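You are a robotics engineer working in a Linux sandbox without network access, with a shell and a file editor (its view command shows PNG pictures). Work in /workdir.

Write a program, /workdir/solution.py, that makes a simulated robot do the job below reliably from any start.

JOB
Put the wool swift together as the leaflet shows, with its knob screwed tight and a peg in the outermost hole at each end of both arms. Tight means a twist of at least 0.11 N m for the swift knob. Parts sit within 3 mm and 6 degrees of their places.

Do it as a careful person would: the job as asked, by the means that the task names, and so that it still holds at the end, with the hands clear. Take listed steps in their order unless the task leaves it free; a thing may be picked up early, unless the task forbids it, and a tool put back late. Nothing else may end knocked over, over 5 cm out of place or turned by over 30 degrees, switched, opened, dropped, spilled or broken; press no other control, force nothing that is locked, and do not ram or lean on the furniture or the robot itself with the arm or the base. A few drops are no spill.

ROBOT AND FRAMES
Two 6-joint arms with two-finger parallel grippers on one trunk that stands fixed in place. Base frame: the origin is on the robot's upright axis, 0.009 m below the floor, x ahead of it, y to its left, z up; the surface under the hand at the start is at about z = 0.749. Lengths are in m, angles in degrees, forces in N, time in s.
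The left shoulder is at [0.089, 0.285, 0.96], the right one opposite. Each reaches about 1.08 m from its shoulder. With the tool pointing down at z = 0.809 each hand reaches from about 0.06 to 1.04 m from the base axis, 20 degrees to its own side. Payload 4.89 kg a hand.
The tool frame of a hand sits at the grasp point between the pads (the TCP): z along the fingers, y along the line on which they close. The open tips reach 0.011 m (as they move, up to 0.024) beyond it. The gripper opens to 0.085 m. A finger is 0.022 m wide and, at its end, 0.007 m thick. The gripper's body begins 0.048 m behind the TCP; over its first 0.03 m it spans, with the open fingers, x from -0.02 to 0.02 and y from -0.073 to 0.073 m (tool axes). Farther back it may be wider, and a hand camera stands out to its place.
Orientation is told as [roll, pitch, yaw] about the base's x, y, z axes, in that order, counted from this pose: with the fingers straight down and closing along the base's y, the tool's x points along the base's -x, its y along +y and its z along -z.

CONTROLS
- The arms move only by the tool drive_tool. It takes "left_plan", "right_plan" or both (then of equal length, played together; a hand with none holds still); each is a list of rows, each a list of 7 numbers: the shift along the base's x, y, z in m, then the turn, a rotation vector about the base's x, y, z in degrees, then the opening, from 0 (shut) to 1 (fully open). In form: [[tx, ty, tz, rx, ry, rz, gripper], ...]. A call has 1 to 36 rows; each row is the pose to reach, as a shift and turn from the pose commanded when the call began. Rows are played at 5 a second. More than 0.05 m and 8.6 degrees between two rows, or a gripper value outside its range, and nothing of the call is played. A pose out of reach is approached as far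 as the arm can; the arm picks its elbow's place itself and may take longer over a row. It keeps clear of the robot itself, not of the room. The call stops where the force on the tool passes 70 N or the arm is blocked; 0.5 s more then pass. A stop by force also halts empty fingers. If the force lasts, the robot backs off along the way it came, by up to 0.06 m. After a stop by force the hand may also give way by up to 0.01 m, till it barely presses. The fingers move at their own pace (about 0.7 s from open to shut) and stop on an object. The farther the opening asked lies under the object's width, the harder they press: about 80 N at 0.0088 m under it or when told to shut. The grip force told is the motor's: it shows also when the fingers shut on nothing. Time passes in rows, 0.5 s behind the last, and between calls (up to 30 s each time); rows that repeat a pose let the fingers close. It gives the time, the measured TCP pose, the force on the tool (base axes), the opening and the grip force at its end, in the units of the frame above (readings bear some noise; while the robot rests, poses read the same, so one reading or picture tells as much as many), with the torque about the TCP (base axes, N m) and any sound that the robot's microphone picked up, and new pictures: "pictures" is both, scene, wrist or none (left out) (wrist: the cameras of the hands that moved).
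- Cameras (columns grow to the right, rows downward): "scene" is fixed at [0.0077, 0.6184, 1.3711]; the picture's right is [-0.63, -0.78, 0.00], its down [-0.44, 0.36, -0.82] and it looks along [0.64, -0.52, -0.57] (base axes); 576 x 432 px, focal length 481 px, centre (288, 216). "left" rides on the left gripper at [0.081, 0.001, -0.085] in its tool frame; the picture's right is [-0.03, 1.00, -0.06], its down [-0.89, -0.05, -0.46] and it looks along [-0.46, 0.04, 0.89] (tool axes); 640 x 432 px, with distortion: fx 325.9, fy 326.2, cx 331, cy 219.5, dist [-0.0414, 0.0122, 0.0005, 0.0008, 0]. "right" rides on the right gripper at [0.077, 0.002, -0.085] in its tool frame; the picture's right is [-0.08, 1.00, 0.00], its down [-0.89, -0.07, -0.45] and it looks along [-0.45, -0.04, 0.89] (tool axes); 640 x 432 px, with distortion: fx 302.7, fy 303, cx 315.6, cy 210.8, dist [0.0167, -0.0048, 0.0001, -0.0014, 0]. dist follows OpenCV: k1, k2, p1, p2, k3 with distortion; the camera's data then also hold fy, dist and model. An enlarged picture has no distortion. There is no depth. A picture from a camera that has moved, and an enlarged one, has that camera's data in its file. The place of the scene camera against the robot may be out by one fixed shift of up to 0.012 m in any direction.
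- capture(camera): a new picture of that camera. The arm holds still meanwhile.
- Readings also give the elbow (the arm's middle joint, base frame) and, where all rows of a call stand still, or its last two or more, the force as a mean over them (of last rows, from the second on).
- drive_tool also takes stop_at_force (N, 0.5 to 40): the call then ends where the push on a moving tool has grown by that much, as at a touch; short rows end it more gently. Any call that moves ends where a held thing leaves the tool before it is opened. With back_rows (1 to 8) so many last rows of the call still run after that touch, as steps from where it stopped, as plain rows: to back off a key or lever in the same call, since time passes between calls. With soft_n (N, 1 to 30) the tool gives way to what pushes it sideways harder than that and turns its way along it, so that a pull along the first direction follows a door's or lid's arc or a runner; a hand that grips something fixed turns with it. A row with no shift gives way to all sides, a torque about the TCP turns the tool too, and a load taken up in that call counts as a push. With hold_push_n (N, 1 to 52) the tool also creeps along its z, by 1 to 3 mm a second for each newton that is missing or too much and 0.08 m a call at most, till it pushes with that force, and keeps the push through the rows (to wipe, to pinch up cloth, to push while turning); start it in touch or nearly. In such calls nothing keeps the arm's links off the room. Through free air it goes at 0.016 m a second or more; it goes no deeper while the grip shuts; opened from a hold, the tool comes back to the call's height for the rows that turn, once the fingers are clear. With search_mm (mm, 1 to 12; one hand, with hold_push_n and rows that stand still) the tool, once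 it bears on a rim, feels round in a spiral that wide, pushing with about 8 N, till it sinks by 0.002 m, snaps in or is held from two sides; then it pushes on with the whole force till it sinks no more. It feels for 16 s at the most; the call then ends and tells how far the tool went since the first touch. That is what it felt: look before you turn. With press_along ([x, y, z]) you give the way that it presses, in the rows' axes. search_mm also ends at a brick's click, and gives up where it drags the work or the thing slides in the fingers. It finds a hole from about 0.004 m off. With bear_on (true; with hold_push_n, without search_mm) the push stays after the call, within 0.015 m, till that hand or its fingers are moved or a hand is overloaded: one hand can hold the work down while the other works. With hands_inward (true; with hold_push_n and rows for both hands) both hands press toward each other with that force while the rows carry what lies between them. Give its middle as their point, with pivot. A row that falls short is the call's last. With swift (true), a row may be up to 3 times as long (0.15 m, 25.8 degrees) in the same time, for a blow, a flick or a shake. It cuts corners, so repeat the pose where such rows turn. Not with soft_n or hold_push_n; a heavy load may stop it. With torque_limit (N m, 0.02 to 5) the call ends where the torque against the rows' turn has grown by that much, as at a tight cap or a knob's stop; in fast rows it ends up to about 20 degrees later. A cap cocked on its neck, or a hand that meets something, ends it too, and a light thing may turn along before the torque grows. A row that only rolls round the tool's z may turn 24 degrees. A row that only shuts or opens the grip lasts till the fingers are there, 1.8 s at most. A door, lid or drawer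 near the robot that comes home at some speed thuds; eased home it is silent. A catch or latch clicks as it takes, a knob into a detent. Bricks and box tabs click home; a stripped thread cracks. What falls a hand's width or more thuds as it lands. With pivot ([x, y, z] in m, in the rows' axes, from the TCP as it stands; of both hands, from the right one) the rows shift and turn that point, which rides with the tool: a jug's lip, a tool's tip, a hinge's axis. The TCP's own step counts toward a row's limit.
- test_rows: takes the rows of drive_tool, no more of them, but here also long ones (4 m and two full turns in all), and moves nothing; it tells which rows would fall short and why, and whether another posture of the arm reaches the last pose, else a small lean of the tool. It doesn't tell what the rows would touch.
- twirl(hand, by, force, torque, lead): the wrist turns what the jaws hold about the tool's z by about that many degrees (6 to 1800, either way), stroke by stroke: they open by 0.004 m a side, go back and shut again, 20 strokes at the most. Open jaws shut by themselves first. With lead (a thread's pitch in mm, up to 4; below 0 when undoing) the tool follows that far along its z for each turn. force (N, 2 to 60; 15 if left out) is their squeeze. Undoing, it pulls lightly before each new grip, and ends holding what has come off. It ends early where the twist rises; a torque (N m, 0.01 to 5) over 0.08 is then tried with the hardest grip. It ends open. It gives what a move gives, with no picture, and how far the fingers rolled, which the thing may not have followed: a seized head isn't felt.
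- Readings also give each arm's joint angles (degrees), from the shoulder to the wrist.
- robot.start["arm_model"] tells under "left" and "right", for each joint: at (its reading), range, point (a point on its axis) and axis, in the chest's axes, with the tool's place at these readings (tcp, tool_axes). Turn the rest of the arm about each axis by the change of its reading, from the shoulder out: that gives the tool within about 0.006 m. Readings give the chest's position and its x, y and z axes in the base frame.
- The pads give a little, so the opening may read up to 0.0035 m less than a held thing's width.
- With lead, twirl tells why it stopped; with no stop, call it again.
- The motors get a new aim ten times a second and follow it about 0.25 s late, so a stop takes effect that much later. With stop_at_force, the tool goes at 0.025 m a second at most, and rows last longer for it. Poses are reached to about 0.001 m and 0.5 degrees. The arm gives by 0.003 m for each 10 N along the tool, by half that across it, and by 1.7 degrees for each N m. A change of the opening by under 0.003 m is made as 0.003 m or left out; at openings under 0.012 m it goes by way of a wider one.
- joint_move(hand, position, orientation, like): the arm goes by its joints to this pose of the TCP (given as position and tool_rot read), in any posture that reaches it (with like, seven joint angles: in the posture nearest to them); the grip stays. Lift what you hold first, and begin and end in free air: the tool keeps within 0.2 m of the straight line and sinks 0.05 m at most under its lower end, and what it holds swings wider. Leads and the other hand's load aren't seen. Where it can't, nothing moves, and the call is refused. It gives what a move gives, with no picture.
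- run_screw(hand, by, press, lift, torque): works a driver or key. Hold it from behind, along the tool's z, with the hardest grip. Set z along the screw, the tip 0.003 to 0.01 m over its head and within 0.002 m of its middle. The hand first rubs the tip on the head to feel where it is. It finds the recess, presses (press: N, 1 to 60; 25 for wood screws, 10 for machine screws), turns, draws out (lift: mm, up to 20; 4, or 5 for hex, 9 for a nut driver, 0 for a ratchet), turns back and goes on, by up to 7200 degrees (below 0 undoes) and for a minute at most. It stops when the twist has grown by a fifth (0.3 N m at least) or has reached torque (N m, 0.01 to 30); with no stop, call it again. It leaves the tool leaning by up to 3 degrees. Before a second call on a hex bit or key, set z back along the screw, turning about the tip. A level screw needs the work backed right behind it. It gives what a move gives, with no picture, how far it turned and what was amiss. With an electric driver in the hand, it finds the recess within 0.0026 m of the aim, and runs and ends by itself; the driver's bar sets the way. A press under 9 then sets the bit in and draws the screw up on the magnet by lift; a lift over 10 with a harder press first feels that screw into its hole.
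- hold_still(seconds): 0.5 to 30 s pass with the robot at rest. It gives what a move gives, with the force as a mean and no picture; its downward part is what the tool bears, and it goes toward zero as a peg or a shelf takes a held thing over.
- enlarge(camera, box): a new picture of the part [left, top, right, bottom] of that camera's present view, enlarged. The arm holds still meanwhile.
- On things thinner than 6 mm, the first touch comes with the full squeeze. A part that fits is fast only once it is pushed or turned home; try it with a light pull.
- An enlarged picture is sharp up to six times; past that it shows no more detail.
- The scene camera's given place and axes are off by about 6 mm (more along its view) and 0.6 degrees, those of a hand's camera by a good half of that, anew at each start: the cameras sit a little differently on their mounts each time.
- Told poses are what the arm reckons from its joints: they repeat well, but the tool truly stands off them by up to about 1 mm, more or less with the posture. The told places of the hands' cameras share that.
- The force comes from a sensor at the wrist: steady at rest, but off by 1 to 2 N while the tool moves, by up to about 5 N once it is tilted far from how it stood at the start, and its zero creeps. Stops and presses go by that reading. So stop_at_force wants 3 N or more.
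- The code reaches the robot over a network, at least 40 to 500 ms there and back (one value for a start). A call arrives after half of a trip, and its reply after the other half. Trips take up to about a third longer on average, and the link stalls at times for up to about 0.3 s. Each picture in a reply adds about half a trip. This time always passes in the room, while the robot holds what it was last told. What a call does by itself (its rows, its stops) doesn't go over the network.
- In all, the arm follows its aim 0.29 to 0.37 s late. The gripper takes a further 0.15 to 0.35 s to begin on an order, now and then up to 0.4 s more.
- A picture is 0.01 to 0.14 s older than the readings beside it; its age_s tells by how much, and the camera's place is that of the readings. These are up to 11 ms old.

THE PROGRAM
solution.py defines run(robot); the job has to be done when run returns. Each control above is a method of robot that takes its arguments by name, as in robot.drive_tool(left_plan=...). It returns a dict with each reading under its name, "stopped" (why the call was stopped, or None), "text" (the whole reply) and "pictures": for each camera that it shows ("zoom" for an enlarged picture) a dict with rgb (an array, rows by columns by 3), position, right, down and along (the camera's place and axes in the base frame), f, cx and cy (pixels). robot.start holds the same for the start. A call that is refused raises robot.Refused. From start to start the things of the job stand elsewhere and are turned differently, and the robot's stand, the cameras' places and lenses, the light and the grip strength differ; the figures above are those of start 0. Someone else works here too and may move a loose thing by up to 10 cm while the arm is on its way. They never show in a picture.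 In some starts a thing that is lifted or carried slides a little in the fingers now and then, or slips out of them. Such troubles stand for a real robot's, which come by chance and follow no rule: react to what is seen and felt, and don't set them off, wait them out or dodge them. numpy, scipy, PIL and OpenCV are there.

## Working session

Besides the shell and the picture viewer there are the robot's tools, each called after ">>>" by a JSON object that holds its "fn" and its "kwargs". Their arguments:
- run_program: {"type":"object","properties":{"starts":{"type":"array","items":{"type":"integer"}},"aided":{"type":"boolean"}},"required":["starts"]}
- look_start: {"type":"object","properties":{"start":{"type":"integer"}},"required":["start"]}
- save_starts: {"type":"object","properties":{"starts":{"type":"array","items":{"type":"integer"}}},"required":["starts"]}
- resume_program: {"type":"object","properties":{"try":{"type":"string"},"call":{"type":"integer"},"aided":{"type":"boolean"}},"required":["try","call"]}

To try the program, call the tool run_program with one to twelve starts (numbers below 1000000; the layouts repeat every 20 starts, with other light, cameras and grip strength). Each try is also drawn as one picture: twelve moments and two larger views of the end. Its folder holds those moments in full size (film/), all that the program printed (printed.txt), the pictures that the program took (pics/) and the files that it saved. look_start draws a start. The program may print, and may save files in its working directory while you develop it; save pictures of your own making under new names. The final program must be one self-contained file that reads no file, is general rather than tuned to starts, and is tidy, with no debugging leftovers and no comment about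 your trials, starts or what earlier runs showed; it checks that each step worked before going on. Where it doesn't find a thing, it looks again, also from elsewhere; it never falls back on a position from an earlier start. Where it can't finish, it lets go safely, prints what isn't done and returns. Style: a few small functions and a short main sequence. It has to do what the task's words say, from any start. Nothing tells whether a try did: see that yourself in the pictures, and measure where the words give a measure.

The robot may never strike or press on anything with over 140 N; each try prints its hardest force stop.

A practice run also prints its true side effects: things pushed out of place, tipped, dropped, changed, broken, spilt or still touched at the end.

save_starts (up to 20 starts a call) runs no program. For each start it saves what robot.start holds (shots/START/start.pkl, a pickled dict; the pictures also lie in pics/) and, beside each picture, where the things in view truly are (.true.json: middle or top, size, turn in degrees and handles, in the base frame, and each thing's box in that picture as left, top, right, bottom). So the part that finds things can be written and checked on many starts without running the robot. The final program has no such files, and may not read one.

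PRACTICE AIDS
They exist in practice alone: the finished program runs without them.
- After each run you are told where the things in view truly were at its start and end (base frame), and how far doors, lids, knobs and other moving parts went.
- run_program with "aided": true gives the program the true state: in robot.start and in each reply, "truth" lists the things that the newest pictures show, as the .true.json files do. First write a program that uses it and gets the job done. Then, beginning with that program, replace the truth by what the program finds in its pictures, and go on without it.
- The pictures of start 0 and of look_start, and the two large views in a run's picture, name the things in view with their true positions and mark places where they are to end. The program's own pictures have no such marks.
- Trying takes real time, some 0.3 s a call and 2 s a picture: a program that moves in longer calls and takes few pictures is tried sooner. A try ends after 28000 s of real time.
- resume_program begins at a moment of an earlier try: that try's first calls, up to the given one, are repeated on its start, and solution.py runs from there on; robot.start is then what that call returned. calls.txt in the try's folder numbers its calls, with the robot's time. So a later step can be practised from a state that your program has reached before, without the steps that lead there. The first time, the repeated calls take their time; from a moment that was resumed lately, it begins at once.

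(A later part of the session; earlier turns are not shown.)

View /workdir/work/o.png

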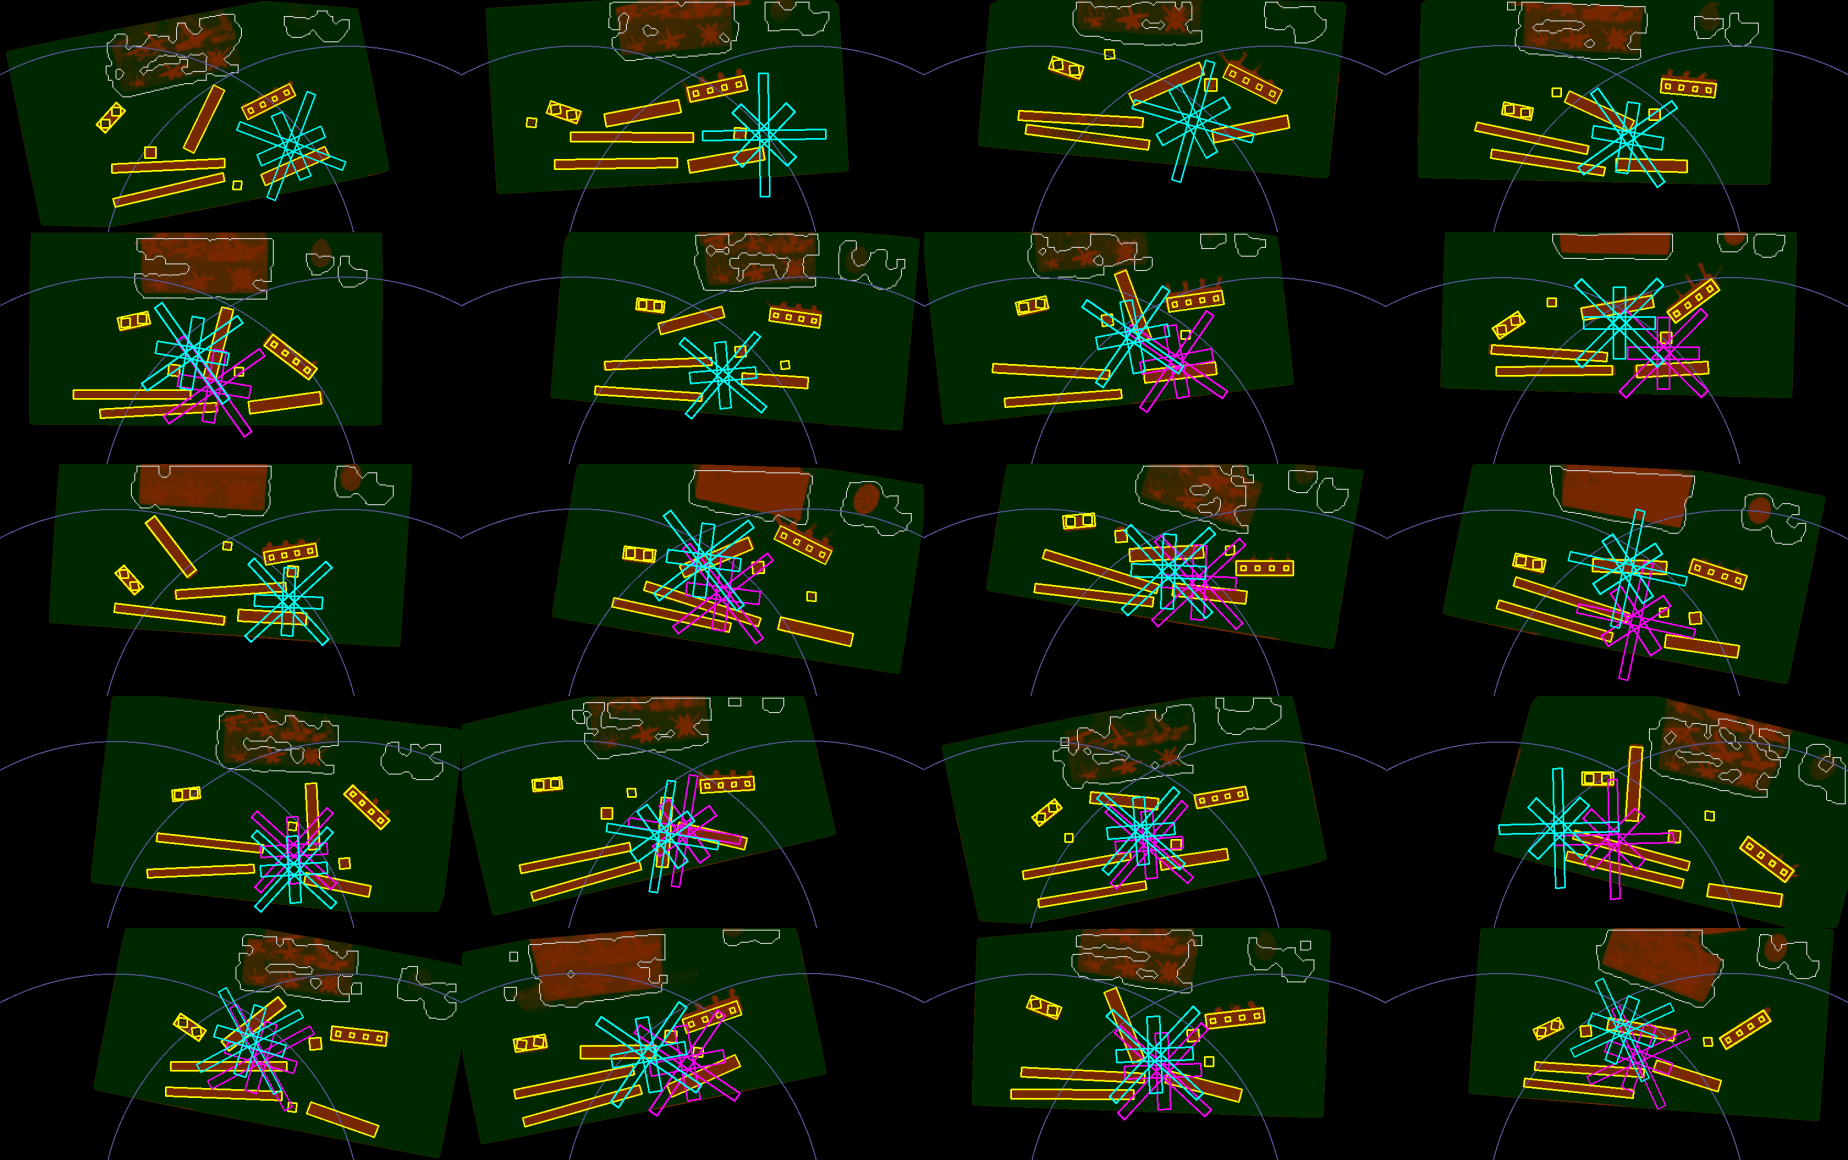

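```bash
cd /workdir && ls src work && cat src/a_head.py src/b_shapes.py src/c_fit.py
```

```text
src:
a_head.py
b_shapes.py
c_fit.py
d_map.py
e_hand.py
f_bench.py
z_debug.py

work:
collect.py
dev.py
lf.png
lib0.py
m0.pkl
mos.png
mos.py
o.png
qs.py
sc0.png
sc12.png
sc18.png
sc6.png
show.py
summ.py
summ.txt
t1.py
t2.py
t3.py
t4.py
t5.py
t6.py
t7.py
t8.py
t9.py
"""Put the wool swift together: feet, spacer, washer, arms, washer, knob and four pegs.

The hand cameras map the table. Each part is measured by fitting its outline to close-ups, where
it lies and again in the fingers, and is then lowered under a force guard. Units: m, degrees, N.
"""
from dataclasses import dataclass, replace
from itertools import product

import cv2
import numpy as np
from scipy import ndimage
from scipy.optimize import least_squares
from scipy.spatial import cKDTree
from scipy.spatial.transform import Rotation

MM = 0.001
UP = np.array([0.0, 0.0, 1.0])
FULL_OPENING = 0.085
FINGER_TIP = 0.024      # how far the tips reach beyond the TCP
FINGER_GAP = 0.008      # left between a thing and each opened finger
PITCH = 1.25 * MM       # of the spindle's thread

# The kit's proportions in mm; the cameras measure its actual scale. Length, width and height:
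SIZES = {
    "spindle foot": (260, 44, 20), "cross foot": (260, 44, 20),
    "lower arm": (420, 32, 16), "upper arm": (420, 32, 16), "arm end": (40, 32, 16),
    "spacer": (40, 40, 34), "washer": (32, 32, 5), "knob": (31, 31, 22), "peg": (16.5, 16.5, 95),
    "spindle": (8, 8, 72), "peg block": (200, 50, 23), "washer rest": (110, 44, 8),
}
BORE, TENON, PEG_CIRCLE, WASHER_POST = 4.45, 15, 190, 16
# Round things: their corners (radius, depth) from the top down, and the rims and walls that show.
PROFILES = {
    "spindle": ([(2.9, 0), (4, 1.2), (4, 10)], [0, 1], [1]),
    "spacer": ([(20, 0.9), (20, 33.5)], [0, 1], [0]),
    "washer": ([(16, 0.5), (16, 4.6)], [0, 1], []),
    "knob": ([(13.5, 0), (17, 3.2), (17, 16.2)], [0, 1, 2], []),
    "peg": ([(4, 0), (8.5, 5.1), (8.5, 11.4), (6.5, 16), (6.5, 85.5), (7.4, 88.8), (7.4, 95), (4, 95.01), (4, 109)],
            [0, 1, 6, 8], [1, 3, 5]),
}
FEET, ARMS = ("spindle foot", "cross foot"), ("lower arm", "upper arm")
BARS = FEET + ARMS
STACK = (*FEET, "spacer", "washer", *ARMS, "washer", "knob")


class Trouble(Exception):
    """A step did not work as it should."""


def wrap(angle, period=360):
    return (angle + period / 2) % period - period / 2


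def spin(vector):
    return Rotation.from_rotvec(vector, degrees=True).as_matrix()


def axes(roll, pitch, yaw):
    return Rotation.from_euler("xyz", [roll, pitch, yaw], degrees=True).as_matrix()


def heading(yaw):
    return spin(yaw * UP)[:, 0]


def bearing(vector):
    return np.degrees(np.arctan2(vector[1], vector[0]))


def span(vectors):
    """Level length."""
    return np.hypot(vectors[..., 0], vectors[..., 1])


def box_points(low, high, pitch=6 * MM):
    sides = [np.linspace(a, b, int(np.ceil((b - a) / pitch)) + 1) for a, b in zip(low, high)]
    return np.stack(np.meshgrid(*sides), -1).reshape(-1, 3)


# ---------------------------------------------------------------- shapes

@dataclass(eq=False)
class Thing:
    """A thing with the middle of its top face, its axes and its scale."""
    kind: str
    pos: np.ndarray
    rot: np.ndarray
    scale: float = 1.0

    @property
    def mm(self):
        return self.scale * MM

    @property
    def size(self):
        return np.array(SIZES[self.kind]) * self.mm

    @property
    def yaw(self):
        return bearing(self.rot[:, 0])

    @property
    def tilt(self):
        return np.degrees(np.arccos(np.clip(self.rot[2, 2], -1, 1)))

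    @property
    def bottom(self):
        return self.pos[2] - self.size[2] - TENON * self.mm * (self.kind == "peg")

    def placed(self, points):
        return self.pos + points @ self.rot.T

    def local(self, points):
        return (points - self.pos) @ self.rot

    def turned(self, angle):
        return replace(self, rot=spin(angle * UP) @ self.rot)

    def raised(self, height):
        return replace(self, pos=self.pos + height * UP)

    def beside(self, kind, x=0, z=0):
        """Another thing of the kit, so many mm along and above this one."""
        return replace(self, kind=kind, pos=self.placed(np.array([x, 0, z]) * self.mm))

    def moved_with(self, before, after):
        """The thing as it rides along with another one."""
        return replace(self, pos=after.placed(before.local(self.pos)), rot=after.rot @ before.rot.T @ self.rot)

    def changed(self, by):
        """The thing shifted (mm) and turned (degrees) in its own axes and scaled (%) by seven numbers."""
        return Thing(self.kind, self.placed(by[:3] * MM), self.rot @ spin(by[3:6]), self.scale + by[6] / 100)

    def bulk(self):
        """Points that fill the thing."""
        points = box_points(self.size * (-0.5, -0.5, -1), self.size * (0.5, 0.5, 0))
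        return self.placed(points[span(points) < self.size[0] / 2 + 3 * MM])


def line(a, b, count):
    """An edge as short strokes, each a pair of points."""
    steps = (np.arange(count)[:, None, None] + np.array([[0.5], [0.51]])) / count
    return np.array(a) + steps * np.subtract(b, a)


def ring(radius, z, count=48, lobes=0.0):
    angle = (np.arange(count)[:, None] + np.array([0, 0.01])) * 2 * np.pi / count
    radius = radius * (1 - lobes * np.sin(4 * angle) ** 2)
    return np.stack([radius * np.cos(angle), radius * np.sin(angle), np.full_like(angle, z)], -1)


def round_shape(kind, eye):
    """The edges of a round thing as seen from the eye, and a test for being inside it."""
    corners, rims, walls = PROFILES[kind]
    radii, depths = np.transpose(corners)
    lobes = 0.095 * (kind == "knob")
    edges = [ring(radii[rim], -depths[rim], lobes=lobes) for rim in rims]
    if kind in ("spacer", "washer"):
        edges.append(ring(BORE + (1.15 if kind == "washer" else 0.85), 0, 24))
    for wall, side in product(walls, (-1, 1)):
        graze = np.degrees(np.arccos(min(1, radii[wall] / span(eye))))
        flank = radii[wall] * heading(bearing(eye) + side * graze)
        count = int(4 * np.sqrt(depths[wall + 1] - depths[wall]))
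        edges.append(line(flank - depths[wall] * UP, flank - depths[wall + 1] * UP, count))
    return np.concatenate(edges), lambda p: span(p) < np.interp(-p[..., 2], depths, radii * (1 - lobes), 0, 0)


def bar_shape(kind, _eye):
    """The edges of the notched middle of a bar, and a test for being inside it."""
    _, width, height = SIZES[kind]
    half, end = width / 2, 90
    notched, plain = (0, -height) if kind in ("spindle foot", "lower arm") else (-height, 0)
    edges = [] if kind == "spindle foot" else [ring(BORE, max(plain, -height / 2), 40)]
    for y in (-half, half):
        edges += [line((-end, y, plain), (end, y, plain), 48),
                  line((-end, y, notched), (-half, y, notched), 20),
                  line((half, y, notched), (end, y, notched), 20),
                  line((-half, y, -height / 2), (half, y, -height / 2), 12),
                  line((y, -half, notched), (y, half, notched), 16)]

    def inside(p):
        notch = (abs(p[..., 0]) < half) & (abs(p[..., 2] - notched) < height / 2)
        return (abs(p[..., 1]) < half) & (abs(p[..., 2] + height / 2) < height / 2) & ~notch
    return np.concatenate(edges), inside


def end_shape(kind, _eye):
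    """The edges round an arm's outermost hole."""
    end, half, _ = np.divide(SIZES[kind], 2)
    edges = [ring(BORE, 0), line((end, -half, 0), (end, half, 0), 16)]
    edges += [line((-end, y, 0), (end, y, 0), 16) for y in (-half, half)]
    return np.concatenate(edges), lambda p: p[..., 2] < 0

# ---------------------------------------------------------------- measuring in close-ups

class View:
    """A picture without distortion; mount is the camera's error, shared by all of its pictures."""

    def __init__(self, picture, mount):
        self.picture, self.mount = picture, mount
        self.focal = np.array([picture["f"], picture.get("fy", picture["f"])])
        self.centre = np.array([picture["cx"], picture["cy"]])
        self.rgb = picture["rgb"]
        if "dist" in picture:
            lens = np.vstack([np.column_stack([np.diag(self.focal), self.centre]), UP])
            self.rgb = cv2.undistort(self.rgb, lens, np.array(picture["dist"], float))
        self.smooth = cv2.GaussianBlur(self.rgb.astype(np.float32), (0, 0), 1.0)

    def pose(self):
        told = np.column_stack([self.picture[name] for name in ("right", "down", "along")])
        return self.picture["position"] + told @ self.mount[:3] * MM, told @ spin(self.mount[3:])

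    @property
    def eye(self):
        return self.pose()[0]

    def project(self, points):
        eye, rot = self.pose()
        seen = (points - eye) @ rot
        return self.centre + self.focal * seen[..., :2] / np.maximum(seen[..., 2:], MM)

    def shows(self, pixels, margin=4):
        return np.all((pixels > margin) & (pixels < np.array(self.rgb.shape[1::-1]) - margin), -1)

    def pixels_per_mm(self, point):
        return self.focal[0] * MM / np.linalg.norm(point - self.eye)

    def edge_field(self):
        """Thin edges, as vectors at twice the angle of their normals, so that polarity drops out."""
        gx, gy = (cv2.Sobel(self.smooth, -1, *order) / 8 for order in ((1, 0), (0, 1)))
        field = np.dstack([(gx * gx - gy * gy).sum(2), 2 * (gx * gy).sum(2)])
        field = cv2.GaussianBlur(field, (0, 0), 1.0)
        strength = np.sqrt(np.linalg.norm(field, axis=2))
        floor = 5 * np.median(strength) + 1
        return field / (cv2.dilate(strength, np.ones((7, 7))) ** 2 + floor ** 2)[..., None], floor


def sample(image, pixels):
    flat = pixels.reshape(len(pixels), -1, 2).astype(np.float32)
    values = cv2.remap(image, flat, None, cv2.INTER_LINEAR, borderMode=cv2.BORDER_REPLICATE)
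    return values.reshape(*pixels.shape[:-1], -1)


def outline(thing, view):
    """Pixels and normals of the thing's visible edges, and how the pixels follow its seven numbers."""
    shape = bar_shape if thing.kind in BARS else round_shape if thing.kind in PROFILES else end_shape
    eye = thing.local(view.eye) / thing.mm
    strokes, inside = shape(thing.kind, eye)
    rays = strokes[:, 0] + np.geomspace(0.002, 0.5, 20)[:, None, None] * (eye - strokes[:, 0])
    drawn, *nudged = (view.project(other.placed(strokes * other.mm))
                      for other in (thing, *map(thing.changed, 0.01 * np.eye(7))))
    keep = ~inside(rays).any(0) & view.shows(drawn[:, 0])
    along = (drawn[:, 1] - drawn[:, 0])[keep]
    normals = along[:, ::-1] * (1, -1) / (np.linalg.norm(along, axis=1, keepdims=True) + 1e-12)
    return drawn[keep, 0], normals, np.stack(nudged - drawn, -1)[keep, 0] * 100


def search(thing, views, fields, spread):
    """Rough fit: a shrinking swarm of guesses, scored on less and less blurred edges."""
    random = np.random.default_rng(0)
    outlines = [outline(thing, view) for view in views]
    best = np.zeros((1, 7))
    for share in (1, 0.3, 0.15, 0.08, 0.04):
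        guesses = best[random.integers(len(best), size=4000)] + random.normal(size=(4000, 7)) * spread * share
        guesses[:len(best)] = best
        score = -0.004 * ((guesses / np.maximum(spread, 1e-6)) ** 2).sum(1)
        for view, field, (pixels, normals, slopes) in zip(views, fields, outlines):
            if len(pixels):
                blur = max(2.0, 0.15 * share * max(spread[:3].max(), 4) * view.pixels_per_mm(thing.pos))
                doubled = np.column_stack([normals[:, 0] ** 2 - normals[:, 1] ** 2, 2 * normals.prod(1)])
                shifted = pixels + np.tensordot(guesses, slopes, (1, 2))
                found = sample(cv2.GaussianBlur(field, (0, 0), blur), shifted)
                score += (found * doubled).sum(2).mean(1) * blur / 1.5 / len(views)
        best = guesses[np.argsort(-score)[:int(10 + 60 * share)]]
    return best[0]


def nearest_edges(view, pixels, normals, reach, floor):
    """How far along each normal the nearest clear edge lies, in pixels, and how clear it is."""
    steps = np.arange(-int(reach) - 2, int(reach) + 3)
    along = np.arange(-3, 4, 1.5)[:, None] * (normals[:, ::-1] * (1, -1))[:, None, None]
    strips = sample(view.smooth, pixels[:, None, None] + steps[:, None, None] * normals[:, None, None] + along)
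    slope = np.linalg.norm(np.gradient(strips.mean(2), axis=1), axis=2)
    before, here, after = slope[:, :-2], slope[:, 1:-1], slope[:, 2:]
    clear = (here >= before) * (here > after) * here ** 2 / (here ** 2 + floor ** 2)
    best = np.argmax(clear * here ** 0.3 * np.exp(-(steps[1:-1] / reach) ** 2), 1)
    before, here, after, clear = (a[np.arange(len(best)), best] for a in (before, here, after, clear))
    return steps[1:-1][best] + np.clip((after - before) / (4 * here - 2 * before - 2 * after + 1e-6), -1, 1), clear


def fit(thing, views, shift=(0, 0, 0), turn=(0, 0, 0), scale=0):
    """Fit the thing's outline to the views, given how far off it may be (mm, degrees, %).

    Returns the fitted thing and the share of its outline that lies on edges in the worst view.
    """
    spread = np.array([*shift, *turn, scale], float)
    fields, floors = zip(*(view.edge_field() for view in views))
    change = search(thing, views, fields, spread)
    thing, change = thing.changed(change), change / np.maximum(spread, 1e-9)
    for reach_mm in (1.2, 0.9, 0.7, 0.5, 0.5):
        matrix, vector, support = np.eye(7), -change, []
        for view, floor in zip(views, floors):
            pixels, normals, slopes = outline(thing, view)
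            if len(pixels) < 20:
                return thing, 0.0
            reach = max(2.5, reach_mm * view.pixels_per_mm(thing.pos))
            gaps, clear = nearest_edges(view, pixels, normals, reach, floor / 2)
            weights = clear / (1 + (2.5 * gaps / reach) ** 2) ** 2
            rows = np.einsum("nk,nkp->np", normals, slopes) * spread
            matrix = matrix + rows.T * weights @ rows / reach ** 2
            vector = vector + rows.T * weights @ gaps / reach ** 2
            support.append(np.mean((clear > 0.4) & (abs(gaps) < 0.6 * reach)))
        step = np.linalg.solve(matrix, vector)
        thing, change = thing.changed(step * spread), change + step
    return thing, min(support)


def measure(thing, views, **spread):
    """The thing fitted to the views, which have to show it."""
    fitted, support = fit(thing, views, **spread)
    if support < 0.3:
        raise Trouble(f"the {thing.kind} was not seen where it should be")
    return fitted
```

```bash
cd /workdir && cat src/d_map.py src/e_hand.py
```

```text
# ---------------------------------------------------------------- the table from above

CELL = 2 * MM
GRID = np.dstack(np.meshgrid(np.arange(0.28, 1.12, CELL), np.arange(-0.84, 0.84, CELL), 0.0, indexing="ij"))


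def table_colours(view, z, step=1):
    """The view laid on the level z, as log colours less the table's own, and a weight for each cell."""
    points = GRID[::step, ::step] + z * UP
    pixels, rays = view.project(points), points - view.eye
    seen = view.shows(pixels, 10)
    colours = np.log(sample(view.rgb, pixels) + np.float32(8))
    green = seen & (colours[..., 1] > colours[..., 0] + 0.05)
    if green.sum() < 0.1 * seen.sum() + 1:
        return colours * 0, seen * 0.0
    return colours - np.median(colours[green], 0), seen * (rays[..., 2] / np.linalg.norm(rays, axis=2)) ** 12


def blend(layers, weights):
    return np.einsum("vij...,vij->ij...", layers, weights / (np.sum(weights, 0) + 1e-9))


def table_outline(red, seen):
    green = ndimage.binary_opening(seen & (red < 0.1), iterations=2)
    labels = ndimage.label(green)[0]
    cells = np.argwhere(labels == np.argmax(np.bincount(labels[green], minlength=2)))
    return cv2.fillConvexPoly(np.zeros(red.shape), cv2.convexHull(cells[:, ::-1]), 1) > 0


def parts_level(views):
    """The level at which the views of the things on the table agree best."""
    def disagreement(z):
        colours, weights = map(np.array, zip(*(table_colours(view, z, 3) for view in views)))
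        reds, weights = colours[..., 0] - colours[..., 1], (weights > 0.01) * 1.0
        red = blend(reds, weights)
        table = ndimage.binary_erosion(table_outline(red, weights.any(0)), iterations=4)
        return blend(abs(reds - red), weights)[table].mean()
    return min(np.arange(0.72, 0.80, 0.004), key=disagreement)


def template(kind):
    """How a thing shows from above: weighted groups of points (mm) in the map's layers."""
    half, side, _ = np.divide(SIZES[kind], 2)

    def grid(xs, ys):
        return np.array([(x, y, 0) for x in xs for y in ys])

    def circles(*shares):
        return np.concatenate([ring(share * half, 0, 16)[:, 0] for share in shares])
    if kind == "washer":
        return [("white", circles(0.55, 0.8), 1), ("white", circles(0.06, 1.25), -1)]
    if kind in ("spacer", "knob"):
        layer = "brown" if kind == "spacer" else "black"
        return [(layer, circles(0.45, 0.75), 1), (layer, circles(1.45), -1)]
    along, across = np.linspace(-0.95, 0.95, 14) * half, np.array([-0.6, 0, 0.6]) * side
    body = [("wood", grid(along, across), 1), ("wood", grid(along, (-side - 6, side + 6)), -0.7),
            ("wood", grid((4 - half, half - 4), across), 0.3), ("wood", grid((-4 - half, half + 4), across), -0.3)]
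    return body + [("white", grid(along, across), -0.3)] * (kind == "peg block")


def on_map(layer, places, points, yaw):
    """The layer's values at points that are turned by the yaw and laid round each of the places."""
    cells = ((places - GRID[0, 0]) / CELL)[:, None, 1::-1] + (points @ spin(yaw * UP).T / CELL)[:, 1::-1]
    return sample(layer, cells)[..., 0]


def outside(things, places, margin):
    """Those of the places that lie neither under nor over one of the things."""
    for thing in things:
        offsets = abs((places - thing.pos) @ spin(thing.yaw * UP))
        places = places[np.any((offsets > thing.size / 2 + margin)[:, :2], axis=1)]
    return places


class TableMap:
    """A mosaic of the table top at the height z, in which things are found by colour and outline."""

    def __init__(self, views, z):
        colours, weights = map(np.array, zip(*(table_colours(view, z + 0.015) for view in views)))
        red, green, blue = np.moveaxis(blend(colours, weights), 2, 0)
        warmth = red - green
        table = table_outline(warmth, weights.any(0))
        layers = {"white": blue - np.maximum(warmth, 0.3), "wood": np.clip((warmth - 0.13) / 0.15 + 9 * ~table, 0, 1),
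                  "brown": warmth - green / 2, "black": np.minimum(warmth, 0.7 - warmth) - green}
        self.z = z
        self.layers = {name: ndimage.gaussian_filter(layer, 0.7) for name, layer in layers.items()}
        self.inland = ndimage.distance_transform_edt(table) * CELL
        smooth = ndimage.gaussian_filter(colours, (0, 1, 1, 0))
        edges = np.linalg.norm(np.hypot(*np.gradient(smooth, axis=(1, 2))), axis=3) > 0.05
        agreed = blend(ndimage.maximum_filter(edges, (1, 9, 9)), (weights > 0) * 1.0) > 0.7
        self.busy = GRID[::2, ::2][((agreed | (warmth > 0.25)) & (self.inland > 0.02))[::2, ::2]]

    def clutter(self, things):
        """Points on walls round whatever else stands on the table, such as the leaflet."""
        mask = np.zeros(GRID[::2, ::2].shape[:2], bool)
        mask[tuple(np.rint((outside(things, self.busy, 0.03) - GRID[0, 0]) / CELL / 2).astype(int).T[:2])] = True
        mask = ndimage.binary_opening(ndimage.binary_closing(mask, iterations=2), np.ones((8, 8)))
        rim = GRID[::2, ::2][mask & ~ndimage.binary_erosion(mask)]
        return (rim[:, None] + np.arange(self.z, self.z + 0.15, 0.015)[:, None] * UP).reshape(-1, 3)

    def find(self, kind, places, scales):
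        """The best match for this kind of thing near one of the places, standing on the table."""
        groups, (length, width, height) = template(kind), SIZES[kind]

        def match(yaw, scale):
            scores = sum(weight * on_map(self.layers[layer], places, points * scale * MM, yaw).mean(1)
                         for layer, points, weight in groups)
            return scores.max(), np.argmax(scores), yaw, scale
        trials = product(range(0, 180, 4 if length > width else 180), scales[:1])
        for reach, turn in ((0.15 * length * MM, 1.0), (0.004, 0.3), (0, 0)):
            self.score, index, yaw, scale = max(match(*trial) for trial in trials)
            thing = Thing(kind, places[index], spin(yaw * UP), scale)
            places = thing.placed(box_points((-reach, -0.004, 0), (reach, 0.004, 0), CELL))
            trials = product(yaw + turn * np.arange(-3, 4), scales)
        return thing.raised(self.z + height * thing.mm)


# ---------------------------------------------------------------- hands

LENS = np.array([-0.08, 0.0, 0.085])    # roughly, in the tool's axes, whose z is taken to point up


class Hand:
    """An arm with its gripper and camera, and the thing that it holds."""

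    def __init__(self, robot, side):
        self.robot, self.side = robot, side
        self.shoulder = np.add(robot.start["arm_model"][side]["point"][0], robot.start["chest position"])
        self.sign = np.sign(self.shoulder[1])
        self.mount, self.opening, self.held = np.zeros(6), FULL_OPENING, None
        self.read(robot.start)
        self.first_tool, self.first_view = self.tool, View(robot.start["pictures"][side], self.mount)

    def read(self, reply):
        pos, rot, self.width, self.force, self.torque = (np.array(reply[f"{self.side}_{name}"]) for name in (
            "position", "tool_rot", "width", "ft_force", "wrist_torque"))
        tool = Thing("tool", pos, axes(*rot))
        self.held, self.tool = self.held and self.held.moved_with(self.tool, tool), tool

    def spare_reach(self, places):
        """How much farther out than these places the tool could go, pointing down."""
        wrist_height = places[..., 2] + 0.242 - self.shoulder[2]
        return np.hypot(np.sqrt(0.817 ** 2 - wrist_height ** 2) + 0.1, 0.133) - 0.006 - span(places - self.shoulder)

    def easy_yaw(self, pos):
        """The tool's yaw at this place with the wrist in the middle of its range."""
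        out = pos - self.shoulder
        return bearing(out) + self.sign * np.degrees(np.arcsin(0.133 / span(out)))

    def coordinates(self, tool):
        roll, pitch, yaw = Rotation.from_matrix(tool.rot).as_euler("xyz", degrees=True)
        middle = self.easy_yaw(tool.pos)
        return np.array([*tool.pos, roll, pitch, middle + np.clip(wrap(yaw - middle), -174, 174)])

    def drive(self, rows, **options):
        """Play rows of shifts and turns, and tell whether they were stopped."""
        plan = [[*map(float, row), float(self.opening / FULL_OPENING)] for row in rows]
        reply = self.robot.drive_tool(**{f"{self.side}_plan": plan}, **options)
        self.read(reply)
        if self.held and self.width < 0.7 * self.held.size[1]:
            lost, self.held = self.held, None
            raise Trouble(f"the {lost.kind} slipped out of the fingers")
        return bool(reply["stopped"])

    def go(self, tool, step=0.04, **options):
        """Move straight to a pose, bending the way inwards where it would lead out of reach."""
        start, end = self.coordinates(self.tool), self.coordinates(tool)
        count = int(max(np.linalg.norm((end - start)[:3]) / step, np.linalg.norm((end - start)[3:]) / 7.5)) + 1
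        way = np.linspace(start, end, count + 1)[[*range(count + 1), count]]
        out = (way[1:, :3] - self.shoulder) * (1, 1, 0)
        way[1:, :3] += out * (np.minimum(self.spare_reach(way[1:, :3]), 0) / span(out))[:, None]
        per_call = 36 if abs(end - start)[5] < 160 else 20
        for first in range(0, count + 1, per_call):
            leg = way[first:first + per_call + 1]
            turns = Rotation.from_euler("xyz", leg[:, 3:], degrees=True)
            rows = np.hstack([leg[:, :3] - leg[0, :3], (turns * turns[0].inv()).as_rotvec(degrees=True)])
            if self.drive(rows[1:], **options):
                if "stop_at_force" not in options:
                    raise Trouble(f"the {self.side} hand was blocked")
                return True
        return False

    def feel_to(self, tool, force=5, step=0.003):
        """Move slowly to a pose, and tell whether something was touched on the way."""
        return self.go(tool, step, stop_at_force=force)

    def swing(self, angle, about, step, **options):
        """Turn about an upright axis through a point."""
        angles = np.linspace(0, angle, int(abs(angle) / step) + 2)[1:]
        pivot = ((about - self.tool.pos) * (1, 1, 0)).tolist()
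        return self.drive(np.outer(angles, np.eye(6)[5]), pivot=pivot, **options)

    def set_opening(self, opening):
        self.opening, self.held = min(opening, FULL_OPENING), None
        self.drive(np.zeros((4, 6)))

    def shut_on(self, thing):
        self.set_opening(0)
        if abs(self.width - thing.size[1]) > 4.5 * MM:
            raise Trouble(f"the fingers did not close on the {thing.kind}")
        self.held = thing.moved_with(grip_pose(thing), self.tool)

    def bringing(self, goal):
        """The tool's pose that brings the held thing to the goal."""
        return self.tool.moved_with(self.held, goal)

    def rise(self, z):
        if self.tool.pos[2] < z - 0.003:
            self.go(self.tool.raised(z - self.tool.pos[2]), 0.025)

    def park(self):
        home = Thing("tool", np.array([0.42, 0.6 * self.sign, 1.08]), np.eye(3))
        if np.linalg.norm(home.pos - self.tool.pos) > 0.02:
            self.rise(1.03)
            self.go(home)

    def look(self, thing):
        """A close-up of a thing."""
        depth, radius = {"spindle": (0, 15), "peg": (50, 35)}.get(thing.kind, (8, 50 if thing.kind in BARS else 35))
        point = self.first_tool.placed(self.tool.local(thing.placed(-depth * MM * UP)))
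        middle = np.array(self.first_view.rgb.shape[1::-1]) / 2
        half = middle * np.clip(radius * self.first_view.pixels_per_mm(point) / middle[1], 1 / 6, 1)
        centre = np.clip(self.first_view.project(point), half, 2 * middle - half)
        box = [int(value) for value in (*(centre - half), *(centre + half))]
        return View(self.robot.enlarge(camera=self.side, box=box)["pictures"]["zoom"], self.mount)

    def overview(self):
        """The camera's whole picture, down to where the fingers begin."""
        view = View(self.robot.capture(camera=self.side)["pictures"][self.side], self.mount)
        tips = self.tool.placed(np.array([(-0.012, y, -0.015) for y in (-0.05, 0.05)]))
        view.rgb = view.rgb[:int(view.project(tips)[:, 1].min())]
        return view


def grip_pose(thing):
    """The tool as it holds a thing across its y axis. Bars are held beside their middle."""
    if thing.kind == "peg":
        height = -12 * MM
    else:
        height = FINGER_TIP - thing.size[2] + {"washer": -1, "spacer": 12, "knob": 4.5}.get(thing.kind, 3.5) * MM
    return Thing("tool", thing.placed(np.array([43 * thing.mm * (thing.kind in BARS), 0, height])), thing.rot)


def gripper_bulk(thing):
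    """Points that fill the opened gripper round a thing, with the camera and its line of sight."""
    half, tool = thing.size[1] / 2 + FINGER_GAP, grip_pose(thing)
    boxes = [((-0.011, -half - 0.008, -FINGER_TIP), (0.011, half + 0.008, 0.014)),
             ((-0.015, -half - 0.026, 0.02), (0.015, half + 0.026, 0.048)),
             ((-0.02, -0.07, 0.055), (0.02, 0.07, 0.08)), ((-0.11, -0.03, 0.068), (-0.06, 0.03, 0.09))]
    points = tool.placed(np.concatenate([box_points(low, high, 0.011) for low, high in boxes]))
    return np.concatenate([points, np.linspace(thing.pos, tool.placed(LENS), 12)])


def viewpoint(point, rot, distance, side):
    """A tool pose from which the camera sees a point past the fingers, from that far above it."""
    return Thing("tool", point + rot @ (np.array([-0.3, side, 1]) * distance - LENS), rot)


def calibrate(hand, end):
    """Find how the camera sits on the hand from looks at an arm's end, and return that end."""
    views, pixels, values = [], [], np.zeros(9)

    def misses(trial):
        hand.mount[:] = trial[:6]
        hole = end.pos + trial[6:] * MM
        gaps = [(view.project(hole) - pixel) / view.pixels_per_mm(hole) for view, pixel in zip(views, pixels)]
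        return np.concatenate([np.ravel(gaps) / 0.12, trial / (4, 4, 4, 0.4, 0.4, 0.4, 8, 8, 8)])
    for roll, yaw, distance, side in ((0, 0, 0.42, 0), (0, 0, 0.27, 0.6), (-25, 0, 0.29, 0), (0, 85, 0.24, 0),
                                      (0, 0, 0.23, 0), (0, -85, 0.24, 0), (25, 0, 0.29, 0), (0, 0, 0.27, -0.6)):
        guess = replace(end, pos=end.pos + values[6:] * MM)
        hand.go(viewpoint(guess.pos, axes(roll, 0, yaw), distance, side))
        views.append(hand.look(guess))
        pixels.append(views[-1].project(measure(guess, views[-1:], shift=(6, 6, 0), turn=(0, 0, 1), scale=2).pos))
        values = least_squares(misses, values).x
    if abs(misses(values)[:-9]).max() > 10:
        hand.mount[:] = 0
        raise Trouble("the looks at an arm's end did not agree")
    return measure(guess, views, shift=(1, 1, 1), turn=(0, 0, 1), scale=2)
```

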